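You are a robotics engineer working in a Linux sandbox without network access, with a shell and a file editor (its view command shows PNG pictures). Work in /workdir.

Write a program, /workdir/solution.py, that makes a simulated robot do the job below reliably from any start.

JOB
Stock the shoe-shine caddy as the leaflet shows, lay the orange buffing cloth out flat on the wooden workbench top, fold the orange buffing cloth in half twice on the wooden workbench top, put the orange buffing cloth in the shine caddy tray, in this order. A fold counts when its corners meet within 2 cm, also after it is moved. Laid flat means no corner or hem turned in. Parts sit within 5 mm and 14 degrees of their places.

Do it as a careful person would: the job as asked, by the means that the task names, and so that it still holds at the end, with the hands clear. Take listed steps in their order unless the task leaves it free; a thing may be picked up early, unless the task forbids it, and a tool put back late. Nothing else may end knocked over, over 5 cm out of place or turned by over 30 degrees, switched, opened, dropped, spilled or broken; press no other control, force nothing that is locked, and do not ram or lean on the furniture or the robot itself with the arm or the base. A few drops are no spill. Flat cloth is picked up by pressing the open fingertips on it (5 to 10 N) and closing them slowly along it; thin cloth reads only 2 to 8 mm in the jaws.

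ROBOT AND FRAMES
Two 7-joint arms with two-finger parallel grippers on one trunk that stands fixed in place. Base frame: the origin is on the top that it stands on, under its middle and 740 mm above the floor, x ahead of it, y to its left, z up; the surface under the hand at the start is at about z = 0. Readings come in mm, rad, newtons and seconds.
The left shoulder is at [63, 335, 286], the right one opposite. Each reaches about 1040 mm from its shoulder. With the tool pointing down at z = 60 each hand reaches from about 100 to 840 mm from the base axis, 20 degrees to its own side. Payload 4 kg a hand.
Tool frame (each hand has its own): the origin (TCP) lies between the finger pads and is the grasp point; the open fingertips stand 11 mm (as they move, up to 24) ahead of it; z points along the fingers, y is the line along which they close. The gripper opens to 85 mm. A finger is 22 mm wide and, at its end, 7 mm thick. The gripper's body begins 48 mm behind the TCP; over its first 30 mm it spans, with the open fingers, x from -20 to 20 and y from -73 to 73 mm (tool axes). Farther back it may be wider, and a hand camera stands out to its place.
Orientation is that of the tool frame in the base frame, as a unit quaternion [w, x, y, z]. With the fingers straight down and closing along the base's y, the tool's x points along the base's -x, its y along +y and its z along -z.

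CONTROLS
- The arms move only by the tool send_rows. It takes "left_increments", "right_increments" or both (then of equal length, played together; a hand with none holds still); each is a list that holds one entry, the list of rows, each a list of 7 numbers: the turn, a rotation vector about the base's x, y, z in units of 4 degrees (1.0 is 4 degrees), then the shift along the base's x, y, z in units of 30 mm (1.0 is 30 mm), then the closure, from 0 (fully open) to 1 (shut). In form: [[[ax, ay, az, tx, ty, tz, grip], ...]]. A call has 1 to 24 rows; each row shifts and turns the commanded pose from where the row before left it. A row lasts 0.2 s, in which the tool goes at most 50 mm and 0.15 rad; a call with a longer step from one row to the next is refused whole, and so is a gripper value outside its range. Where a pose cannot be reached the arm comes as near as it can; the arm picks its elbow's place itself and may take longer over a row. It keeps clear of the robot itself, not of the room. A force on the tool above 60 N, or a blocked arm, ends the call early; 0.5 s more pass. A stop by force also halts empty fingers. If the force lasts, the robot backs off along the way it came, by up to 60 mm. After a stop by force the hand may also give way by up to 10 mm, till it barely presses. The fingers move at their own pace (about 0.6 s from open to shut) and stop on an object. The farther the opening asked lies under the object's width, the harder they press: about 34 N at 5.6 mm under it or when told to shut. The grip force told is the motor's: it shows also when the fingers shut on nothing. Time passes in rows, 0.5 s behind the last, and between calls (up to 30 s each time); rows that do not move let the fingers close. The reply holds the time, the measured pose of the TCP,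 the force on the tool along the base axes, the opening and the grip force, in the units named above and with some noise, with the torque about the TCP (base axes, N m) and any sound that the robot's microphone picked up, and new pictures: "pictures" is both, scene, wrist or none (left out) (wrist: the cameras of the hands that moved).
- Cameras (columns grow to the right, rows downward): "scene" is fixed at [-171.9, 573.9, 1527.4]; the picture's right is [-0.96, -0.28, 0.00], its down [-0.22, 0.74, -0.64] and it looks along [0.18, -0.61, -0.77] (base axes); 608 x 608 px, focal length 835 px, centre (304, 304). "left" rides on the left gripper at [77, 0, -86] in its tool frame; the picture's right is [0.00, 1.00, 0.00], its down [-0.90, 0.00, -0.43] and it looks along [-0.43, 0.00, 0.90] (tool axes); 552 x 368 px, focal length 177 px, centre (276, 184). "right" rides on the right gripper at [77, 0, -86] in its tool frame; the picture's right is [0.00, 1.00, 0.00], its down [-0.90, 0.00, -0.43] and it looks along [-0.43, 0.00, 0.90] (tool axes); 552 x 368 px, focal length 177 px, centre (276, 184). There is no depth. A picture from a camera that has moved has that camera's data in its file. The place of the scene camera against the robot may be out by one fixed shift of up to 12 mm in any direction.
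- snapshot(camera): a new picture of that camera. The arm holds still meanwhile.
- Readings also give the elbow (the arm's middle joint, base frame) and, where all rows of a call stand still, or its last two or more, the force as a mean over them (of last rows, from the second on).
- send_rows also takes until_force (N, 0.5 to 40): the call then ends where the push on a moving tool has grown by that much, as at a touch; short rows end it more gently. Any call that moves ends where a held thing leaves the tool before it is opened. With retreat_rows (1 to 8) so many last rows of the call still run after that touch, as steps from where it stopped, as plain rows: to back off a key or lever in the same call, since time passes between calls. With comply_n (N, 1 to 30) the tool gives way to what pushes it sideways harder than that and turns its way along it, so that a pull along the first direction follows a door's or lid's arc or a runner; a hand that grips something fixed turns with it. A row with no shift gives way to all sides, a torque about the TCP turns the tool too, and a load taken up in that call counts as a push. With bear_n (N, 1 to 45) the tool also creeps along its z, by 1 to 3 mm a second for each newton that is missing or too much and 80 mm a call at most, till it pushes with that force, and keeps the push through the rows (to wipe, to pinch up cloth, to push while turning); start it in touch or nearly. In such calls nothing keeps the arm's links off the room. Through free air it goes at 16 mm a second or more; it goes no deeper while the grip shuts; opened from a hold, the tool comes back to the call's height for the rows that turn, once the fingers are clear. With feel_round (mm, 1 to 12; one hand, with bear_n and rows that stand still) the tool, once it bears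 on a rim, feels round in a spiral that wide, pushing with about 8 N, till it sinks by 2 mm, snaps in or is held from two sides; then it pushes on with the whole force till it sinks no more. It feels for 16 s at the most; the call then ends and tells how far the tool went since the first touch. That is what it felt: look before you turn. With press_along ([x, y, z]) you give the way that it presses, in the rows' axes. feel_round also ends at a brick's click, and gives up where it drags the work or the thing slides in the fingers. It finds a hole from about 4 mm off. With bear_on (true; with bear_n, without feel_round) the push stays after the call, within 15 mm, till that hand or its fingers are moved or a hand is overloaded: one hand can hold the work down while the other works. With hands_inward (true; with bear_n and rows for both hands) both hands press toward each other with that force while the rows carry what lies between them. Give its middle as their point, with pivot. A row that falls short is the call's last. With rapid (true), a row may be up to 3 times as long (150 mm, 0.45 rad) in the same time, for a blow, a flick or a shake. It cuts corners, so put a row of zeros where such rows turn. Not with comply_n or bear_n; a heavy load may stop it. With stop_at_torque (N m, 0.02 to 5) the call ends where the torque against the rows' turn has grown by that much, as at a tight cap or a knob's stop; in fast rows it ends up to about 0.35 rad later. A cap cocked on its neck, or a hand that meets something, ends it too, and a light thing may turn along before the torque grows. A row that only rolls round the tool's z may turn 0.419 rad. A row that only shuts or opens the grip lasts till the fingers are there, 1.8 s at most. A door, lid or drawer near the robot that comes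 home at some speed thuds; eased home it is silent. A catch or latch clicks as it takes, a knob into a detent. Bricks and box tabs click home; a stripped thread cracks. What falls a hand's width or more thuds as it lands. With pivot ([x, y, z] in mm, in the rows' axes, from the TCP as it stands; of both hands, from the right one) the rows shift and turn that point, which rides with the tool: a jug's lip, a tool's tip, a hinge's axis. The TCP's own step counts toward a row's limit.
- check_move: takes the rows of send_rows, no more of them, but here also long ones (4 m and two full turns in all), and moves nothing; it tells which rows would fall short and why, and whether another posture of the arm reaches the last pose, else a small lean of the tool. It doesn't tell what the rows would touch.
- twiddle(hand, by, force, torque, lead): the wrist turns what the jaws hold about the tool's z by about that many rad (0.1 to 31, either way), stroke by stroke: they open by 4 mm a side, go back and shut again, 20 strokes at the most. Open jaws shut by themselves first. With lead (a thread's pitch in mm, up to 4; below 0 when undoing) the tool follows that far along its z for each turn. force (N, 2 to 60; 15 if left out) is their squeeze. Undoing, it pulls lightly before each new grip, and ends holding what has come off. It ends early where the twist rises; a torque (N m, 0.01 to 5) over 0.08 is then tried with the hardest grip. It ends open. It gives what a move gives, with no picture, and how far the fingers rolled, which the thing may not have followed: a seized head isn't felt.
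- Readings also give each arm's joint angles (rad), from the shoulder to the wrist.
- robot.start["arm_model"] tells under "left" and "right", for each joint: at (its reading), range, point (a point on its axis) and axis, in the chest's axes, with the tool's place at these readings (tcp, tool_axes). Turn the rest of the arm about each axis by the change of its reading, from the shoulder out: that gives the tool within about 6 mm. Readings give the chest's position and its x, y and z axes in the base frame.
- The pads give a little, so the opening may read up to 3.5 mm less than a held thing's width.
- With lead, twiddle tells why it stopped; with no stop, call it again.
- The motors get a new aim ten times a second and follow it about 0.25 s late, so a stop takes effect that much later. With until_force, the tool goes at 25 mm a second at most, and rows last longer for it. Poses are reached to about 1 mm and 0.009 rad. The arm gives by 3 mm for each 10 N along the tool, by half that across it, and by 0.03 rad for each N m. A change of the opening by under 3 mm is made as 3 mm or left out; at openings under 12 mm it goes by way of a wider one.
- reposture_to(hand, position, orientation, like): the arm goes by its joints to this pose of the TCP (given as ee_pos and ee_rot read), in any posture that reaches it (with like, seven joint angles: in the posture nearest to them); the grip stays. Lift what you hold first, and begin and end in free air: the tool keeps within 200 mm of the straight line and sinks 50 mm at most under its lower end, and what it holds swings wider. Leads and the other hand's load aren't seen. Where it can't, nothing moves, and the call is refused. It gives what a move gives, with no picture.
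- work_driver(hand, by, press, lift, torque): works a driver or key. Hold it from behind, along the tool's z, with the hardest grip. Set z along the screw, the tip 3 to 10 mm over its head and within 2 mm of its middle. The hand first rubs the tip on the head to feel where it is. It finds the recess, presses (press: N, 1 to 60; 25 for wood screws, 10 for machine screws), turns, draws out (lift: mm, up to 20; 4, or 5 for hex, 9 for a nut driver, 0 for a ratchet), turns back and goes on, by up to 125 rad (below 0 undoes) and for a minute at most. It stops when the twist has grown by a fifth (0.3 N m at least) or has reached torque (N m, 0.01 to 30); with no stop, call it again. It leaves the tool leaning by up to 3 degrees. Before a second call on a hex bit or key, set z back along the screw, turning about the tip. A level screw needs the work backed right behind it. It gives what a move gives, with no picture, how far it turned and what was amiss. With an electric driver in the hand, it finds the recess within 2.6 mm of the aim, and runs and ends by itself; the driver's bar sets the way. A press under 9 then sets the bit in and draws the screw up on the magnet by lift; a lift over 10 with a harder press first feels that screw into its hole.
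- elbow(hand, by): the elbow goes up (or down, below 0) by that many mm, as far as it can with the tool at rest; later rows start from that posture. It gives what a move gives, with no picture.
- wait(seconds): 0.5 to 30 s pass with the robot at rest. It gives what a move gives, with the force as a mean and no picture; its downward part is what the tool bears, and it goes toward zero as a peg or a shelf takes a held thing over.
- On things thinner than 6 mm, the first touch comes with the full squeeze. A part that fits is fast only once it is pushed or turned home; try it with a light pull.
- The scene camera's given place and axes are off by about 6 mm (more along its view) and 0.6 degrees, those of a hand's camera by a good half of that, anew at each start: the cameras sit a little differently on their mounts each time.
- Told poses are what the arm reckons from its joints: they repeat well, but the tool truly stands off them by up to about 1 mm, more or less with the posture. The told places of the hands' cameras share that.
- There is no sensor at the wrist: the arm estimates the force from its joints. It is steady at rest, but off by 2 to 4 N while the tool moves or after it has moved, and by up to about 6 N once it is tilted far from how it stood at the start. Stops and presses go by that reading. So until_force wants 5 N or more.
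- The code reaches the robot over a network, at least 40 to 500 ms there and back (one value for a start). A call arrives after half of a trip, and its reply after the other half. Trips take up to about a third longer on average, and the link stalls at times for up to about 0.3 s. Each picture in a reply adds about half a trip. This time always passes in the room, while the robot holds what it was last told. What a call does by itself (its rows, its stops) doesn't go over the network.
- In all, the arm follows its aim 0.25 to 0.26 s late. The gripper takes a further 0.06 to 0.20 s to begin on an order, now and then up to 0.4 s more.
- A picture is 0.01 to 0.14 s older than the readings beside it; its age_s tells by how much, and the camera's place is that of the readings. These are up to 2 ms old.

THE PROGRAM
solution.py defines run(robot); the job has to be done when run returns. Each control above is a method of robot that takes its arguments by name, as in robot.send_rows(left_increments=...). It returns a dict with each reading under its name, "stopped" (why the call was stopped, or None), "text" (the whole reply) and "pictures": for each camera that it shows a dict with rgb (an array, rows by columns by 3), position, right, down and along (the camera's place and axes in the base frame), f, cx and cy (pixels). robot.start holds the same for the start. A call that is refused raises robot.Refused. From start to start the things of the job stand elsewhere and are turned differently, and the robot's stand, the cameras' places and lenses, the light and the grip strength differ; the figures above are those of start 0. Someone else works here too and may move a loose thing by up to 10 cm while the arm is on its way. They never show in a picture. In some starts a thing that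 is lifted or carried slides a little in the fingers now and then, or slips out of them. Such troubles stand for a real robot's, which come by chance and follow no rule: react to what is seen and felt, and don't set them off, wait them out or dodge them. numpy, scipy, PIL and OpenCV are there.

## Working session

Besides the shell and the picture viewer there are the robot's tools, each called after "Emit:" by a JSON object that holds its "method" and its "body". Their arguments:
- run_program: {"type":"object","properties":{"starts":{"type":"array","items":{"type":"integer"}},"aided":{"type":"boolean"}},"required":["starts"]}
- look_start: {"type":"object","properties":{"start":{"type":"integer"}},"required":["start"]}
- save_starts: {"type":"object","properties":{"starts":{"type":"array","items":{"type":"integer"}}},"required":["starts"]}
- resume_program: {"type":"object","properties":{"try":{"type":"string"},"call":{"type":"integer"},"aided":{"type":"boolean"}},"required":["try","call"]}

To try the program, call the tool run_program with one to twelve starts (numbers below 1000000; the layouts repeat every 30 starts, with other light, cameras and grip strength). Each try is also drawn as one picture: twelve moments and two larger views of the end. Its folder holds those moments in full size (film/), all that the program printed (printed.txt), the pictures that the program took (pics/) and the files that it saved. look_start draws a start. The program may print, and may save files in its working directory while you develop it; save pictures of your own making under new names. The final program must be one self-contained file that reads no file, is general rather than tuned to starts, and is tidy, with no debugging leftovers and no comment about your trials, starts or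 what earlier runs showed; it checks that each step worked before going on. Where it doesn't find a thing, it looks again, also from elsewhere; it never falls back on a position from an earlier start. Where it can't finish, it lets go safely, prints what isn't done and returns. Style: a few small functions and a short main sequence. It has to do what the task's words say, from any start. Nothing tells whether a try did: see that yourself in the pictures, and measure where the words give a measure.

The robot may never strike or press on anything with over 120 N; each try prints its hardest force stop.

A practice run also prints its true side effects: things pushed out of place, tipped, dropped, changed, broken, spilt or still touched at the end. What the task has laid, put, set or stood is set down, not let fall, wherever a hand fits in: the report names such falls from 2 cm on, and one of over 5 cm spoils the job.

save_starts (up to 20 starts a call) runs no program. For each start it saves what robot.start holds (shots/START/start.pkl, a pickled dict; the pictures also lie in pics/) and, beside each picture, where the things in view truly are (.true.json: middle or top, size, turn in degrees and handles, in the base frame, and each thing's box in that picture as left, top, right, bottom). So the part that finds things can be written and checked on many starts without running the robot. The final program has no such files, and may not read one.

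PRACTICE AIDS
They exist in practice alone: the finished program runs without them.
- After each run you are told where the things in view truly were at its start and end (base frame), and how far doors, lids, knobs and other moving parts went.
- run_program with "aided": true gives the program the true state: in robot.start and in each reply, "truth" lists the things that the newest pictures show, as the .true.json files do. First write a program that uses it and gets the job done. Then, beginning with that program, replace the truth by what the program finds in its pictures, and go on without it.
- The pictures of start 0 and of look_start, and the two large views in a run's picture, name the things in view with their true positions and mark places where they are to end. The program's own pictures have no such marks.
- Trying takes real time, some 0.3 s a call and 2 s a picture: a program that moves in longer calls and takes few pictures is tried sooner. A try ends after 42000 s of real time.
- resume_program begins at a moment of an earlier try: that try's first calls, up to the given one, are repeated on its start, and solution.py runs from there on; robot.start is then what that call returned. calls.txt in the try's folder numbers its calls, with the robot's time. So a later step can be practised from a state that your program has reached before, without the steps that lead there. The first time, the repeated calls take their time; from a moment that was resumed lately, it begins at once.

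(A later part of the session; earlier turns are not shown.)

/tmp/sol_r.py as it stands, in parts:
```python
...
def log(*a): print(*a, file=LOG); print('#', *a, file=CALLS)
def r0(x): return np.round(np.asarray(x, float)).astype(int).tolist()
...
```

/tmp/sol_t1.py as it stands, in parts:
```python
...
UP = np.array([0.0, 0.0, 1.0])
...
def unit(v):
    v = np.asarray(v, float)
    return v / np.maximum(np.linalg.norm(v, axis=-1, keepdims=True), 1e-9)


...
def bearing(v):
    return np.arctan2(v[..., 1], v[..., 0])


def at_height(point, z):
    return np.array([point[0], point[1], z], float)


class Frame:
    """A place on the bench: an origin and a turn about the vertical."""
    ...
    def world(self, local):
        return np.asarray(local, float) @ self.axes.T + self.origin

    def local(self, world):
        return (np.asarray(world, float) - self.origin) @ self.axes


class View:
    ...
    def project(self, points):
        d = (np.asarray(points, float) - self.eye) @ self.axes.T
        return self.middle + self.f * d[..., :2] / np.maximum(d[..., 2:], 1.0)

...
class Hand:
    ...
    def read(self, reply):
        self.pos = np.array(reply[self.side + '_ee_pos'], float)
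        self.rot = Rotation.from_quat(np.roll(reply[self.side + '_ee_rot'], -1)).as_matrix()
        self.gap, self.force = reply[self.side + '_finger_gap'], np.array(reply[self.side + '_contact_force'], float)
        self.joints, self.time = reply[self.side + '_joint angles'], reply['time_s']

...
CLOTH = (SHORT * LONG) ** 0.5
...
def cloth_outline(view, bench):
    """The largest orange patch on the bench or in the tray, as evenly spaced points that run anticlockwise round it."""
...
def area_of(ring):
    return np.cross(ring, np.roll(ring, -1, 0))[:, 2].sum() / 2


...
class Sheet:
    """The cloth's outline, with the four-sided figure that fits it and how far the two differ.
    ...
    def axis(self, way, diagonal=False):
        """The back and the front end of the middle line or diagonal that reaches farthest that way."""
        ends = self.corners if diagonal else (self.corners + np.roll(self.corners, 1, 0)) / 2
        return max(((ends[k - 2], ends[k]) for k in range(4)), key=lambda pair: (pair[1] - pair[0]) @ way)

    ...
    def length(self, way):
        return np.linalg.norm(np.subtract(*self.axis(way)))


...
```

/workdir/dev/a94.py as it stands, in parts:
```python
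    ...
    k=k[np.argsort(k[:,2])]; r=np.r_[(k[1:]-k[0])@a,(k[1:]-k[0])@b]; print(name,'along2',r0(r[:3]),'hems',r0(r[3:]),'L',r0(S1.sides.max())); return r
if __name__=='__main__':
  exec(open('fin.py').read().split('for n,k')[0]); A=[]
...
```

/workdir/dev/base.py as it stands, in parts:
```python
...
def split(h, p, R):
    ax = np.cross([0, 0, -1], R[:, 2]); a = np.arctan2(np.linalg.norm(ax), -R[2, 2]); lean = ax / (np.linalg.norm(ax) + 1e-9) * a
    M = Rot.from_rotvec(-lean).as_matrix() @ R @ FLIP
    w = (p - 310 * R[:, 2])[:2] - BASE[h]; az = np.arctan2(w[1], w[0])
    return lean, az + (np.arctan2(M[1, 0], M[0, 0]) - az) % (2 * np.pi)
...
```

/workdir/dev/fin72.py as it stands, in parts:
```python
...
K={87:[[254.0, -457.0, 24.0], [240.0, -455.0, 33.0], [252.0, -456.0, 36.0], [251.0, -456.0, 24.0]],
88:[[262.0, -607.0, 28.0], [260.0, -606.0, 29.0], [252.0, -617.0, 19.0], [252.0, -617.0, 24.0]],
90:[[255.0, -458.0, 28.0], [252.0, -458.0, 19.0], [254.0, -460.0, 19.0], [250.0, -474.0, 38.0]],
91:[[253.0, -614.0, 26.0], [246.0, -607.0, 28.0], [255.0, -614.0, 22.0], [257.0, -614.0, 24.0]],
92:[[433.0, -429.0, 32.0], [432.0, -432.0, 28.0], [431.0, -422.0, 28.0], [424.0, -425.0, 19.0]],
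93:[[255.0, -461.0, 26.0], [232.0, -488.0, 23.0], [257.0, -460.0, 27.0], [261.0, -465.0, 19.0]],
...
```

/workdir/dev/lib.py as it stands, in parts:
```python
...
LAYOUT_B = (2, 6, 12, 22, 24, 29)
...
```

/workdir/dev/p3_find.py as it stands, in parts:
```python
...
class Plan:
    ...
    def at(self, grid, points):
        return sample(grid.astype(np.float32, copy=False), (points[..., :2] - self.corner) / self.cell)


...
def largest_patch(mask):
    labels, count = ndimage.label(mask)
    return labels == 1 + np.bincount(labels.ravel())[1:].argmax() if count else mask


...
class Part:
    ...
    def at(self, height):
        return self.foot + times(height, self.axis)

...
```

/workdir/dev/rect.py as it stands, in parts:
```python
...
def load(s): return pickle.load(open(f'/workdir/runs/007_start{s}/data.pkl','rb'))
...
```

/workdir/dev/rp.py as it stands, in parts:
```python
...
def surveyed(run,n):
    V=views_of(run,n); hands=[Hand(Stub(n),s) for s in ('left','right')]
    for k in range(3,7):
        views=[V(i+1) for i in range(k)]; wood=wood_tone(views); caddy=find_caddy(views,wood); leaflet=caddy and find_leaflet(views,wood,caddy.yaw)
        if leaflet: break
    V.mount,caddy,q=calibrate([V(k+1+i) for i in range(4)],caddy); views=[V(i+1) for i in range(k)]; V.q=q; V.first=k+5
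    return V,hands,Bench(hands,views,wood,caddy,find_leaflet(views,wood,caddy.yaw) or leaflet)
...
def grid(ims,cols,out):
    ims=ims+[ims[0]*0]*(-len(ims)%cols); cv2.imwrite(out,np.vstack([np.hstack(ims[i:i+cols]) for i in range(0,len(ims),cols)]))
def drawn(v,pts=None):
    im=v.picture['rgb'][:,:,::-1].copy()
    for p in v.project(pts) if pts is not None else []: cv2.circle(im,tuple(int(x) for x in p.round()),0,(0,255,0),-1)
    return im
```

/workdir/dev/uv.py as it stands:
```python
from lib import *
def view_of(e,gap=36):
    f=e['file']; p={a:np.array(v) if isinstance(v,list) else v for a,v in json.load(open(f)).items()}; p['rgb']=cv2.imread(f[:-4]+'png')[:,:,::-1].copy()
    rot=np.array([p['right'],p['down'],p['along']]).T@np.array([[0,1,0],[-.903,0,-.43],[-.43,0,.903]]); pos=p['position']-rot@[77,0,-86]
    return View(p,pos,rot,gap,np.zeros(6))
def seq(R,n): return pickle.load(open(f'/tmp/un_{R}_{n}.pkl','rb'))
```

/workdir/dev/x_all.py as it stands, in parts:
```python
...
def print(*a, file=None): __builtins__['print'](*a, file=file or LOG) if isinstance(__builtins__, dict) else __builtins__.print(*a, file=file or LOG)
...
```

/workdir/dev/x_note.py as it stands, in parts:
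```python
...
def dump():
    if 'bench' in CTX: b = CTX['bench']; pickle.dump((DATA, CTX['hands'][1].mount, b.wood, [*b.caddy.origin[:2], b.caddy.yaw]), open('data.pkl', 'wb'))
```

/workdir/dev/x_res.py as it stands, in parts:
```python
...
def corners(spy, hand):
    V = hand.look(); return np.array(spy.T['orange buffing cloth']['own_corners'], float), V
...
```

View /tmp/a.png

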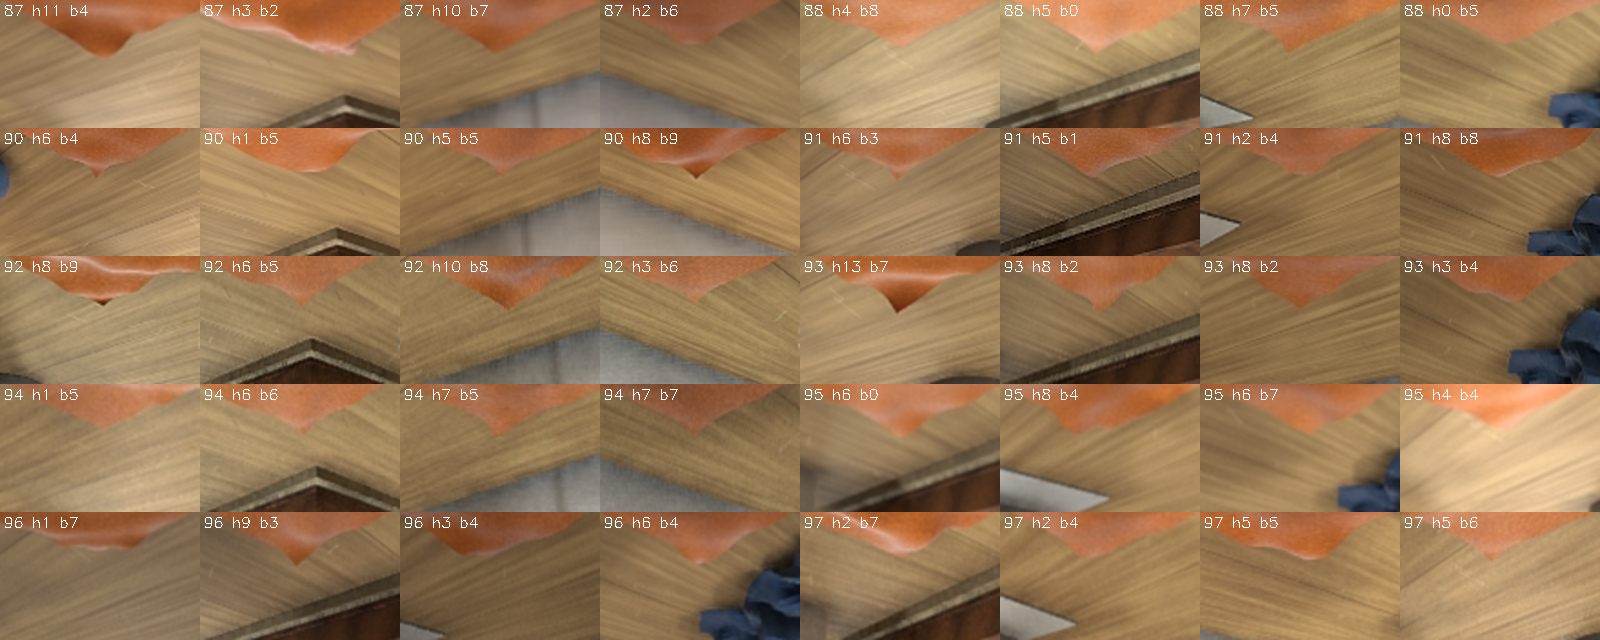

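```bash
cd /workdir/dev; cat > b07.py <<'E'
from rp import *
from uv import seq
from multiprocessing import Pool
def work(n):
    V,hands,b=surveyed('072',n); D=seq('072',n); i0=max(j for j,e in enumerate(D) if area_of(e['ring'])/CLOTH**2>.8)
    kend=V.files.index(D[i0+1]['file'])+1; k0=V.files.index([e for e in D if area_of(e['ring'])/CLOTH**2>.8][0]['file'])+1
    sheet=None; log=[]
    for k in range(k0,kend):
        v=V(k,36)
        if v.pos[2]>400:
            r=cloth_outline(v,b)
            if r is not None: sheet=Sheet(r); ks=k
        elif sheet is not None and v.pos[2]<300 and sheet.share>.8:
            v=V(k); j=np.linalg.norm(sheet.corners-(v.pos+90*unit(at_height(v.pos-sheet.middle,0))),axis=1).argmin()
            frame = Frame(*sheet.corners[j, :2], bearing(sheet.corners[j] - sheet.middle))
            strip = frame.world([[(x, y, 3) for y in range(-25, 26)] for x in range(-70, 70)])
            T=v.at((v.tones - b.wood) * v.free[..., None], strip); x,y=v.project(sheet.corners[j])
            log.append(dict(n=n,k=k,ks=ks,c=sheet.corners[j],blunt=sheet.blunt[j],T=T,ring=frame.local(sheet.ring),eye=frame.local(v.eye),im=cv2.getRectSubPix(drawn(v),(80,60),(float(x),float(y)+0))))
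    return log
L=sum(Pool(4).map(work,(87,88,90,91,92,93,94,95,96,97)),[]); pickle.dump(L,open('/tmp/low72.pkl','wb')); print(len(L))
E
time python3 b07.py; cat > b08.py <<'E'
from rp import *
L=pickle.load(open('/tmp/low72.pkl','rb'))
for e in L:
    red,yellow,light,_=cv2.split(e['T']); orange=red-.3*yellow
    m=largest_patch((orange > 0.4 * np.median(orange[:20])) & (light > np.median(light[:20]) - 0.55)); w=m.sum(1)
    last=np.flatnonzero(w).max(initial=0); x,y,_=e['ring'].T; eye=e['eye']; se,tr=last-70,(x-np.maximum(abs(y)-25,0)).max()
    e['h']=eye[2]*(se-tr)/(se-eye[0]); e['w']=w[last-12]; e['H']=e['h']*(e['w']<12+e['h'])
    green=light-red; core=ndimage.binary_erosion(m,iterations=2,border_value=1); tip=core.copy(); tip[:max(last-12,0)]=0
    e['d']=np.median(green[:20])-np.median(green[tip]) if tip.any() else 0
    e['s']=np.median(red[tip])-np.median(red[:20]) if tip.any() else 0
def tile(e,t):
    im=cv2.resize(e['im'],(120,90),interpolation=cv2.INTER_CUBIC); cv2.putText(im,t,(2,85),0,.36,(255,255,255),1); return im
if __name__=='__main__':
  S=[e for e in L if 3<e['h']<15 and e['blunt']<11]; print(len(S)); S.sort(key=lambda e:-e['d'])
  S=S[:100]+S[100::max(1,len(S[100:])//30)][:30]
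  grid([tile(e,f"d{100*e['d']:.0f} h{e['h']:.0f} w{e['w']} b{e['blunt']:.0f}") for e in S],13,'/tmp/a.png')
E
python3 b08.py
```

```text
259
117
real	1m2.197s
user	1m40.146s
sys	0m14.358s
```

View /tmp/a.png

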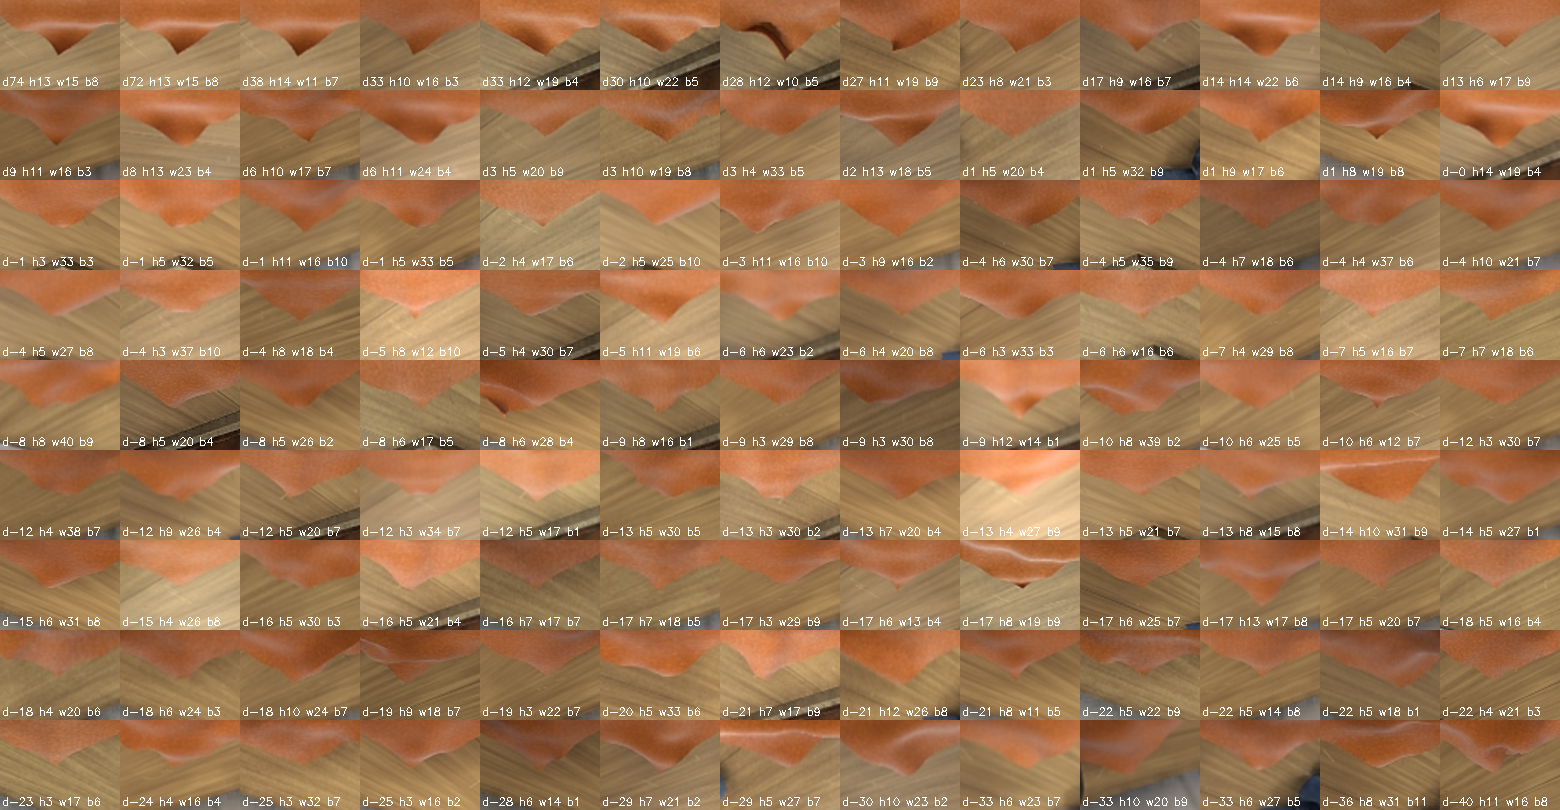

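```bash
cd /workdir/dev; cat > b09.py <<'E'
from b08 import *
for e in L:
    red,yellow,light,_=cv2.split(e['T']); orange=red-.3*yellow
    m=largest_patch((orange > 0.4 * np.median(orange[:20])) & (light > np.median(light[:20]) - 0.55)); last=np.flatnonzero(m.sum(1)).max(initial=0)
    tip=m.copy(); tip[:max(last-7,0)]=0; green=light-red
    e['d']=np.median(green[m])-green[tip].min(initial=0); e['s']=red[tip].max(initial=0)/np.median(red[m])
chains=[]
for e in L:
    for c in chains:
        if c[-1]['n']==e['n'] and np.linalg.norm(c[-1]['c']-e['c'])<35 and 0<e['ks']-c[-1]['k']<=4 and e['ks']>c[-1]['ks'] and sum(x['n']==e['n'] and x['ks']==e['ks'] for x in L)<4: c.append(e); break
    else: chains.append([e])
ims=[]; C=[c for c in chains if len(c)>1 and any(e['H']>10 for e in c[:-1])]; print(len(C))
for c in C:
    for i,e in enumerate(c):
        t=tile(e,f"d{100*e['d']:.0f} h{e['h']:.0f} w{e['w']} b{e['blunt']:.0f}")
        if i==0: t[:,:4]=(255,0,0); cv2.putText(t,f"{e['n']}",(6,70),0,.4,(255,255,0),1)
        ims.append(t)
grid(ims,13,'/tmp/a.png')
S=[e for e in L if e['H']<14 and e['blunt']<11]; S.sort(key=lambda e:-e['d']); print(len(S))
grid([tile(e,f"d{100*e['d']:.0f} s{100*e['s']:.0f} h{e['h']:.0f} w{e['w']}") for e in S[:52]],13,'/tmp/b.png')
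E
python3 b09.py
```

```text
26
153
```

View /tmp/a.png

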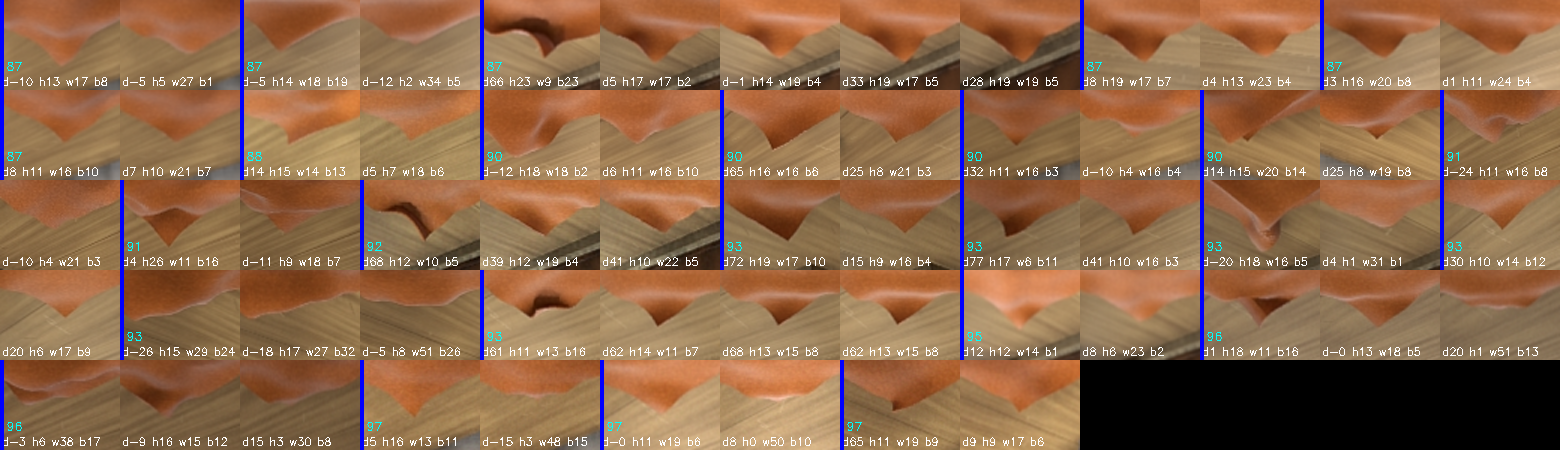

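View /tmp/b.png

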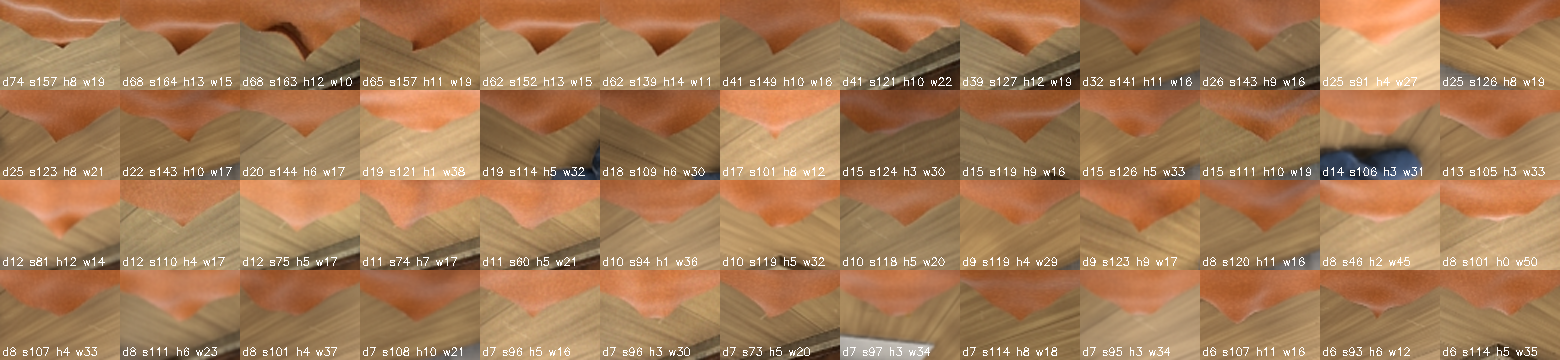

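```bash
cd /workdir/dev; cat fin.py | head -14; cat > b10.py <<'E'
from uv import *
R=[]
for run,ff in (('071','fin.py'),('072','fin72.py')):
  exec(open(ff).read().split('for n,k')[0])
  for n,k in K.items():
    D=seq(run,n); i0=max(j for j,e in enumerate(D) if area_of(e['ring'])/CLOTH**2>.8); SS=[Sheet(e['ring']) for e in D[i0+1:]]; k=np.array(k,float)
    st=[s for s in SS if s.sides.max()>220]; P=SS[len(st)]; S=SS[-1]; S1=st[0]; B=n%30 in LAYOUT_B
    j=np.linalg.norm(S.corners-k.mean(0),axis=1).argmin(); a,b=unit(S.corners[j]-S.corners[[j-1,j-3]])
    last=st[-1]; out=unit(last.middle-P.middle); back,front=last.axis(out); out=unit(front-back); side=np.cross(UP,out)
    # hem side: from the way the packet was turned afterwards
    la,lb=S.length(a),S.length(b)
    if (la>lb)!=(S1.sides.max()>305): a,b=b,a
    hs=np.sign(np.cross(a,b)[2])*(-1 if B else 1)
    W=[s for s in st[:-1]][0 if len(st)<3 else 1]; wb,wf=W.axis(out); F=Frame(*((wb+wf)/2)[:2],bearing(wf-wb)); c=F.local(W.corners); h=c[c[:,1]*hs>0]; h=h[np.argsort(h[:,0])]
    F2=Frame(*back[:2],bearing(out)); c2=F2.local(last.corners); h2=c2[c2[:,1]*hs>0]; h2=h2[np.argsort(h2[:,0])]
    c3=F2.local(P.corners); h3=c3[c3[:,1]*hs>0]; h3=h3[np.argsort(h3[:,0])]
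    o=min((np.roll(np.arange(4)[::s],r) for s in (1,-1) for r in range(4)),key=lambda o:-k[o,2]@[-1.5,-.7,.7,1.5]); k=k[o[::-1] if B else o]
    al,he=k@a,k@b; da=(al[2]+al[3]-al[0]-al[1])/2; dh=(he[2]+he[3]-he[0]-he[1])/2
    Lm=np.linalg.norm(wf-wb); Lh=np.ptp(h[:,0])
    print(n,'B' if B else 'A','hs%+d'%hs,'L%.0f'%Lm,'| along',r0(al-al[0]),'%+.0f'%da,'| hem shift %+.0f'%(h[:,0].sum()),'now %+.0f'%(2*h2[0,0]+Lh-Lm),'miss mid %+.0f hem %+.0f'%(2*P.length(out)-Lm,2*np.ptp(h3[:,0])-Lh),'back moved %+.0f'%(h3[0,0]-h2[0,0]),'seen short %.0f'%(Lm-np.linalg.norm(front-back)),'| hems',r0(he-he[0]),'%+.0f'%dh,'taper %+.0f'%(hs*(h[1,1]-h[0,1])), 'f1 %+.0f'%((he[1]+he[2]-he[0]-he[3])/2))
E
python3 b10.py
```

```text
import numpy as np
from itertools import combinations
K={75:[[258,-462,21],[255,-466,23],[256,-461,23],[242,-479,42]],76:[[257,-451,25],[254,-450,24],[260,-459,35],[255,-457,27]],77:[[258,-620,22],[251,-613,34],[257,-614,28],[263,-616,25]],78:[[262,-608,21],[248,-610,34],[255,-618,19],[248,-618,21]],79:[[261,-619,20],[241,-606,37],[254,-611,33],[250,-614,31]],80:[[257,-459,27],[256,-466,28],[258,-453,21],[258,-455,23]],82:[[425,-417,19],[426,-420,22],[431,-418,32],[429,-422,32]],83:[[253,-602,26],[251,-610,25],[259,-620,20],[256,-623,19]],84:[[441,-426,25],[430,-417,19],[433,-416,23],[437,-419,24]],85:[[264,-462,23],[243,-460,26],[257,-458,30],[260,-461,26]],86:[[254,-447,19],[243,-449,25],[254,-451,27],[254,-455,28]]}
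for n,k in K.items():
    k=np.array(k,float); print(n,[round(np.linalg.norm(a-b)) for a,b in combinations(k,2)],'xy',max(round(np.linalg.norm((a-b)[:2])) for a,b in combinations(k,2)))
75 A hs-1 L312 | along [0, -4, 1, -17] -6 | hem shift -1 now -1 miss mid -2 hem -7 back moved +9 seen short 7 | hems [0, -3, -2, -17] -8 taper +0 f1 +6
76 A hs-1 L313 | along [0, -1, -7, -9] -8 | hem shift +3 now +4 miss mid +5 hem +6 back moved -7 seen short 12 | hems [0, 3, 1, 6] +2 taper +1 f1 -1
77 A hs-1 L293 | along [0, 5, -1, -7] -6 | hem shift -4 now -1 miss mid -1 hem -4 back moved -4 seen short 11 | hems [0, -4, -6, -7] -5 taper +0 f1 -1
78 A hs-1 L317 | along [0, -7, 6, -8] +3 | hem shift -4 now +0 miss mid -7 hem -10 back moved -8 seen short 7 | hems [0, 0, -10, -8] -9 taper -2 f1 -1
79 A hs-1 L295 | along [0, -11, -7, -20] -8 | hem shift -3 now +2 miss mid -7 hem -5 back moved -7 seen short 7 | hems [0, -5, -8, -14] -8 taper +3 f1 +0
80 A hs-1 L313 | along [0, -2, -6, -13] -8 | hem shift +0 now +3 miss mid -9 hem -7 back moved -5 seen short 11 | hems [0, 0, -1, -2] -2 taper -1 f1 +1
82 B hs-1 L308 | along [0, 4, 0, 1] -2 | hem shift +1 now -1 miss mid +8 hem +8 back moved -5 seen short -1 | hems [0, 1, 4, 6] +4 taper -0 f1 -1
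83 A hs-1 L309 | along [0, 3, -6, -4] -6 | hem shift -1 now +6 miss mid -5 hem -4 back moved -2 seen short 19 | hems [0, -3, -13, -21] -15 taper +1 f1 +2
84 B hs-1 L294 | along [0, 2, 1, -2] -1 | hem shift +4 now +6 miss mid -1 hem +5 back moved -9 seen short 2 | hems [0, 8, 13, 14] +10 taper -2 f1 +3
85 A hs+1 L293 | along [0, 4, -17, -3] -12 | hem shift +1 now -1 miss mid -6 hem -1 back moved -5 seen short 9 | hems [0, -1, 1, 3] +2 taper +3 f1 -2
86 A hs-1 L315 | along [0, -1, -4, -8] -5 | hem shift +7 now +12 miss mid -5 hem -2 back moved +9 seen short 11 | hems [0, -11, 0, -1] +5 taper +6 f1 -5
87 A hs+1 L295 | along [0, 3, -11, 1] -6 | hem shift +1 now -0 miss mid -2 hem -5 back moved -12 seen short 18 | hems [0, -1, 1, 0] +1 taper -3 f1 +0
88 A hs+1 L313 | along [0, 0, -9, -10] -10 | hem shift +7 now +4 miss mid +9 hem +14 back moved -14 seen short 20 | hems [0, 0, 10, 9] +9 taper +3 f1 +1
90 A hs-1 L290 | along [0, 2, 2, -14] -7 | hem shift -1 now +1 miss mid +2 hem +2 back moved -11 seen short 14 | hems [0, -2, 1, -5] -1 taper +0 f1 +2
91 A hs-1 L310 | along [0, 2, -2, -9] -7 | hem shift -4 now -2 miss mid -6 hem -6 back moved -6 seen short 8 | hems [0, 0, 0, -7] -3 taper +1 f1 +3
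92 B hs-1 L315 | along [0, -3, 4, -3] +2 | hem shift +2 now +1 miss mid -1 hem -5 back moved -9 seen short 4 | hems [0, -1, 6, 9] +8 taper +1 f1 -2
93 A hs-1 L294 | along [0, 4, -21, 5] -10 | hem shift +1 now +1 miss mid +1 hem +2 back moved -13 seen short 5 | hems [0, -6, -31, -4] -14 taper -1 f1 -16
94 A hs-1 L292 | along [0, 0, -2, -5] -4 | hem shift +1 now +1 miss mid -5 hem +4 back moved -8 seen short 12 | hems [0, -4, 3, 1] +4 taper -2 f1 -1
95 A hs-1 L315 | along [0, -13, -16, 5] +1 | hem shift -3 now -0 miss mid +2 hem -0 back moved -16 seen short 10 | hems [0, -11, -1, -2] +4 taper -5 f1 -5
96 B hs+1 L319 | along [0, 0, -3, -11] -7 | hem shift +1 now +2 miss mid -3 hem +3 back moved -7 seen short 4 | hems [0, 5, 10, 10] +7 taper +3 f1 +3
97 A hs-1 L296 | along [0, -4, 7, 3] +7 | hem shift -5 now -3 miss mid +4 hem +2 back moved -5 seen short 15 | hems [0, -1, -5, -12] -8 taper +0 f1 +3
```

```bash
cd /workdir; cat dev/p4_stock.py
```

```text
# ---------------------------------------------------------------- stocking the caddy

SHY = 2.5  # a part is planned to stand so far over what it is set on
SPINS = np.radians(np.arange(0, 360, 10))


def caddy_views(hand, caddy, solids):
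    return [look_from(hand, caddy.world(place), caddy.yaw + turned, solids, high=turned > 4)
            for place, turned in (((30, -70, 190), 4.5), ((60, -110, 160), 3.1), ((20, -130, 180), 1.8), ((170, -20, 260), 3.1))]


def survey(hands):
    """Looks the bench over, finds what stands on it and calibrates the right hand's camera."""
    hand, solids, views = hands[1], robot_solids(hands), []
    move({hand: hand.eased(at_height(hand.pos, 400), hand.rot, solids)[:2] for hand in hands})
    stand_by(hands[0])
    for x, y, yaw in ((300, -620, 1.6), (300, -250, 3.1), (230, -100, 3.1), (480, -420, 2.4), (150, -700, 2.2), (330, 0, 3.8)):
        views.append(look_from(hand, np.array([x, y, 430.0]), yaw, solids, high=True))
        wood = wood_tone(views)
        caddy = len(views) > 2 and find_caddy(views, wood)
        leaflet = caddy and find_leaflet(views, wood, caddy.yaw)
        if leaflet:
            break
    else:
        raise Unfinished('the caddy and the leaflet are not both to be seen')
    hand.mount, caddy, quality = calibrate(caddy_views(hand, caddy, Bench(hands, views, wood, caddy, leaflet).solids), caddy)
    require(quality > 0.3, 'the wells of the caddy are not to be made out')
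    for view in views:
        view.remount(hand.mount)
    return Bench(hands, views, wood, caddy, find_leaflet(views, wood, caddy.yaw) or leaflet)


def look_for_caddy(hand, bench):
    """Brings the place of the caddy, and of the parts in it, up to date if it has been moved."""
    old = bench.caddy
    views = [look_from(hand, old.world([u, 40, 380]), old.yaw + turned, bench.solids, high=True) for u, turned in ((0, 4.5), (120, 3.3))]
    caddy, quality = fit_frame(old, caddy_edges(), views, 8, (6, 5, 4, 3, 2, 2))
    note('caddy', caddy, old, quality)
    if quality < 0.3 or np.linalg.norm(caddy.world(WELLS) - old.world(WELLS), axis=1).max() > 1.6:
        caddy = find_caddy(views, bench.wood) or caddy
        bench.caddy, quality = fit_frame(caddy, caddy_edges(), caddy_views(hand, caddy, bench.solids), 4, (5, 4, 3, 2, 2, 1.5))
        note('caddy', bench.caddy, old, quality)
        require(quality > 0.25, 'the caddy is not to be seen')
        bench.furnish(bench.leaflet, [Part(part.kind, bench.caddy.world(old.local(part.foot)), part.axis)
                                      if in_caddy(old, part.foot) else part for part in bench.parts])


def note_parts(bench, views, near=None, mistaken=()):
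    """Brings the places of the loose parts up to date from these views. Returns the parts that are seen."""
    placed, found = [part for part in bench.parts if seated(part, bench.caddy)], []
    for kind in KINDS:
        if kind not in [part.kind for part in placed]:
            found += filter(None, [find_part(kind, views, bench, [*placed, *found, *mistaken], near)])
    note('close' if near is not None else 'parts', found, views)
    bench.furnish(bench.leaflet, found + [part for part in bench.parts if part.kind not in [new.kind for new in found]])
    return found


def find_parts(hand, bench, mistaken):
    """Looks over the bench round the caddy till the places of all parts are known."""
    for place in ((190, 0), (60, 20), (330, 60), (200, 200), (-180, 120)):
        if len(bench.parts) < len(KINDS):
            views = [look_from(hand, bench.frame.world([*np.add(place, (u, v)), 320]), bench.frame.yaw + np.pi - v / 300,
                               bench.solids, high=v > 0) for u, v in ((0, 70), (-70, -15), (0, -100))]
            note_parts(bench, views, mistaken=mistaken)


def locate(hand, bench, kind):
    """The part as it is seen from two sides close by, and the two views.

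    It is sought where it was last seen, then in its well, and then wherever a new search seems to show it.
    """
    mistaken = []
    for count, turns in enumerate(((1.2, -1.2), (0.9, -0.6), (1.6, -1.5)) * 3):
        if count % 2 == 0:
            find_parts(hand, bench, mistaken)
        guess = bench.part(kind) or Part(kind, bench.caddy.world(kind.well), UP)
        middle = guess.at(kind.mark[0])
        views = [look_from(hand, at_height(middle, 165), bearing(hand.shoulder - middle) + turned, bench.solids, turned > 0)
                 for turned in turns]
        bench.furnish(bench.leaflet, bench.others(kind))
        note_parts(bench, views, middle)
        if bench.part(kind):
            return bench.part(kind), views
        mistaken += [guess] if count > 1 else []
    raise Unfinished(f'the {kind.name} is not to be seen')


def seated(part, caddy):
    off = part.foot - caddy.world(part.kind.well)
    return np.hypot(*off[:2]) < 3.5 and abs(off[2]) < 5 and part.axis[2] > np.cos(0.17)


def grasp_on(part, spin, pitch, depth):
    """The pose that holds a part so far in from the fingertips, pitched against its axis and spun about it."""
    rot = part.axes @ pointing(spin, pitch)
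    return part.at(part.kind.grip) - (tip_ahead(part.kind.width) - depth) * rot[..., 2], rot


def best_spins(hand, pos, rot, gaps, back, solids, least):
    """The indices and the merits of the best of these poses, which have to leave room also so far back."""
    room = np.min([hand.room(pos + share * back, rot, gap, solids) for gap in gaps for share in (0, 0.2, 1)], axis=0)
    merit = 30 * np.log(np.clip(room, 0.1, 4 * least) / least) + np.minimum(hand.posture(pos, rot)[2], 25) - 30 * arccos(-rot[:, 2, 2])
    return [(k, merit[k]) for k in np.argsort(-merit) if room[k] > least][:8]


def transfers_for(hand, part, goal, solids, opening):
    """The ways to take a part to its goal, best first, as (grasp, pose over the goal)."""
    kind, found = part.kind, []
    pitches = np.radians(range(-30, 31, 6) if kind.flat else range(-90, 91, 15))
    for pitch, depth in product(pitches, (7, 4.5, 2) if kind.flat else (16, 10, 5)):
        take, give = (grasp_on(place, SPINS, pitch, depth) for place in (part, goal))
        takes = best_spins(hand, *take, (kind.width, opening), -70 * take[1][..., 2], solids, 2.5)
        gives = best_spins(hand, *give, (kind.width + 5,), 60 * UP, solids, 1.0) if takes else []
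        twists = [hand.posture(*poses)[1][:, 6] for poses in (take, give)]
        found += [(a + b + 3 * min(depth, 12) - 15 * abs(pitch) - 8 * abs(twists[0][i] - twists[1][j]),
                   (SPINS[i], pitch, depth), (give[0][j], give[1][j])) for (i, a), (j, b) in product(takes, gives)]
    return [transfer[1:] for transfer in sorted(found, key=lambda transfer: -transfer[0])]


def carry_way(hand, part, take, give, solids):
    """The lowest way on which the hand and the part in it clear everything, or None."""
    held = (part.at(np.linspace(12, part.kind.length - 12, 3)) - take[0]) @ take[1]
    for up in (45, 75, 110, 150, 200):
        way = [(at_height(pos, max(take[0][2], give[0][2]) + up), rot) for pos, rot in (take, give)]
        pos, rot = poses_along(hand, way)
        if min(hand.room(pos, rot, part.kind.width, solids).min(),
               clearance(held @ rot.transpose(0, 2, 1) + pos[:, None], part.kind.width / 2, solids).min()) > 8:
            return way + [(give[0] + 32 * UP, give[1])]
    return None


def reach_for(hand, part, goals, solids):
    """Takes the open hand before the part, so that the arm can bring it to one of the goals. Returns the plan."""
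    for goal, opening in product(goals, part.kind.width + np.array([28, 10])):
        tried = 0
        for grasp, give in transfers_for(hand, part, goal, solids, opening)[:60]:
            take = grasp_on(part, *grasp)
            way = tried < 4 and carry_way(hand, part, take, give, solids)
            if way:
                tried, hand.opening = tried + 1, opening
                if (travel(hand, (take[0] - 70 * take[1][:, 2], take[1]), solids + [part.solid()], high=tried > 1)
                        and can_move(*[{hand: pose} for pose in [take] + way + [give]])):
                    note('plan', grasp, take, give, way)
                    return grasp, way, goal
    return None


def pick_up(hand, bench, part, views, grasp):
    """Looks once more and takes the part. Returns it as it sits in the tool's frame, or None."""
    view, spread = hand.look(), [2, 2, 3, 0.08, 0.08, 0.08]
    quality = fit_part(part, [view], bench.caddy, spread, (6, 4, 3, 2))[1]
    seen = fit_part(part, views + [view], bench.caddy, spread, (5, 4, 3, 2, 2))[0]
    note('near', [seen], [view], quality)
    if quality < 0.35:
        return None
    rot = turn(np.cross(part.axis, seen.axis)) @ hand.rot
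    pos = seen.at(seen.kind.grip) - (tip_ahead(seen.kind.width) - grasp[2]) * rot[:, 2]
    if move({hand: (pos - 45 * rot[:, 2], rot)}, step=20) and move({hand: (pos, rot)}, step=5, until_force=10):
        grip([hand], 0)
        if abs(hand.gap - part.kind.width + 2) < 5:
            held = seen.placed(-hand.rot.T @ hand.pos, hand.rot.T)
            return Part(held.kind, held.foot * [1, 0, 1], held.axis * [1, 0, 1])
    return None


def seat(hand, bench, held, goal):
    """Sees how the part sits in the fingers, and lowers it to its goal, feeling for the well if it meets the rim."""
    view, expected = hand.look(), held.placed(hand.pos, hand.rot)
    fits = [fit_part(Part(held.kind, expected.foot - slid * UP, expected.axis), [view], bench.caddy,
                     [1.2, 0.3, 3, 0.01, 0.04, 0.01], (9, 6, 4, 3, 2, 2), hand.rot) for slid in (-5, 0, 5, 10)]
    part, quality = max(fits, key=lambda fit: fit[1])
    note('held', [expected, part], [view], quality)
    part = part if quality > max(0.5, 0.12 + fit_part(expected, [view], bench.caddy, [1e-3] * 6, (2, 2, 2))[1]) else expected
    righted = turn(np.cross(part.axis, goal.axis))
    pos, rot = goal.foot - SHY * UP + righted @ (hand.pos - part.foot), righted @ hand.rot
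    highest = pos[2] + max(expected.foot[2] - part.foot[2], 0) + 6
    if not move({hand: (pos + 18 * UP, rot)}, step=10):
        return
    move({hand: (pos - UP, rot)}, step=2, until_force=6)
    note('down', hand.pos - pos)
    if hand.pos[2] > highest and hand.gap > 10:
        grip([hand], 0, rows=2, bear_n=7, feel_round=4, press_along=[0, 0, -1])
        note('felt', hand.pos - pos)


def lay_bys(hand, bench, goal, solids):
    """Free places behind the caddy where a part can be put down and from which it can be taken to its goal."""
    kind, places = goal.kind, []
    for (u, z), v in product(((172, 12), (300, 0)), (-100, 0, 100)):
        for axis in [UP] if kind.flat else heading(bench.caddy.yaw + np.radians([120, 180, 240])):
            middle = bench.caddy.world([u, v, z + SHY + min(kind.width, kind.length) / 2])
            place = Part(kind, middle - kind.length / 2 * axis, axis)
            if all(part.solid().distance(middle) > 65 for part in bench.parts):
                places.append((len(transfers_for(hand, place, goal, solids, kind.width + 28)), place))
    return [place for count, place in sorted(places, key=lambda place: -place[0])[:4] if count]


def stock(hand, bench, kind):
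    """Puts a part in its well, by way of another place if need be, and goes on till it is seen to sit there."""
    for _ in range(8):
        part, views = locate(hand, bench, kind)
        if seated(part, bench.caddy):
            return
        well, others = Part(kind, bench.caddy.world(kind.well) + SHY * UP, UP), bench.others(kind)
        solids = [SLAB] + bench.standing + [other.solid() for other in others]
        plan = reach_for(hand, part, [well], solids) or reach_for(hand, part, lay_bys(hand, bench, well, solids), solids)
        if not plan:
            raise Unfinished(f'the hand cannot get at the {kind.name}')
        grasp, way, goal = plan
        held = pick_up(hand, bench, part, views, grasp)
        if held and move(*[{hand: pose} for pose in way], step=25):
            seat(hand, bench, held, goal)
            bench.furnish(bench.leaflet, others + [goal])
        elif held:
            bench.furnish(bench.leaflet, others + [Part(kind, at_height(hand.pos, 12), UP)])
        grip([hand], max(hand.opening, kind.width + 5), rows=3)
        shift([hand], 70 * UP, step=12)
        look_for_caddy(hand, bench)
    raise Unfinished(f'the {kind.name} does not sit in its well')


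def stock_caddy(hand, bench):
    """Puts each part in its well, and then makes sure of them all."""
    for kind in KINDS:
        with suppress(Unfinished):
            stock(hand, bench, kind)
    for kind in KINDS:
        stock(hand, bench, kind)
    rise([hand], bench.solids)
```

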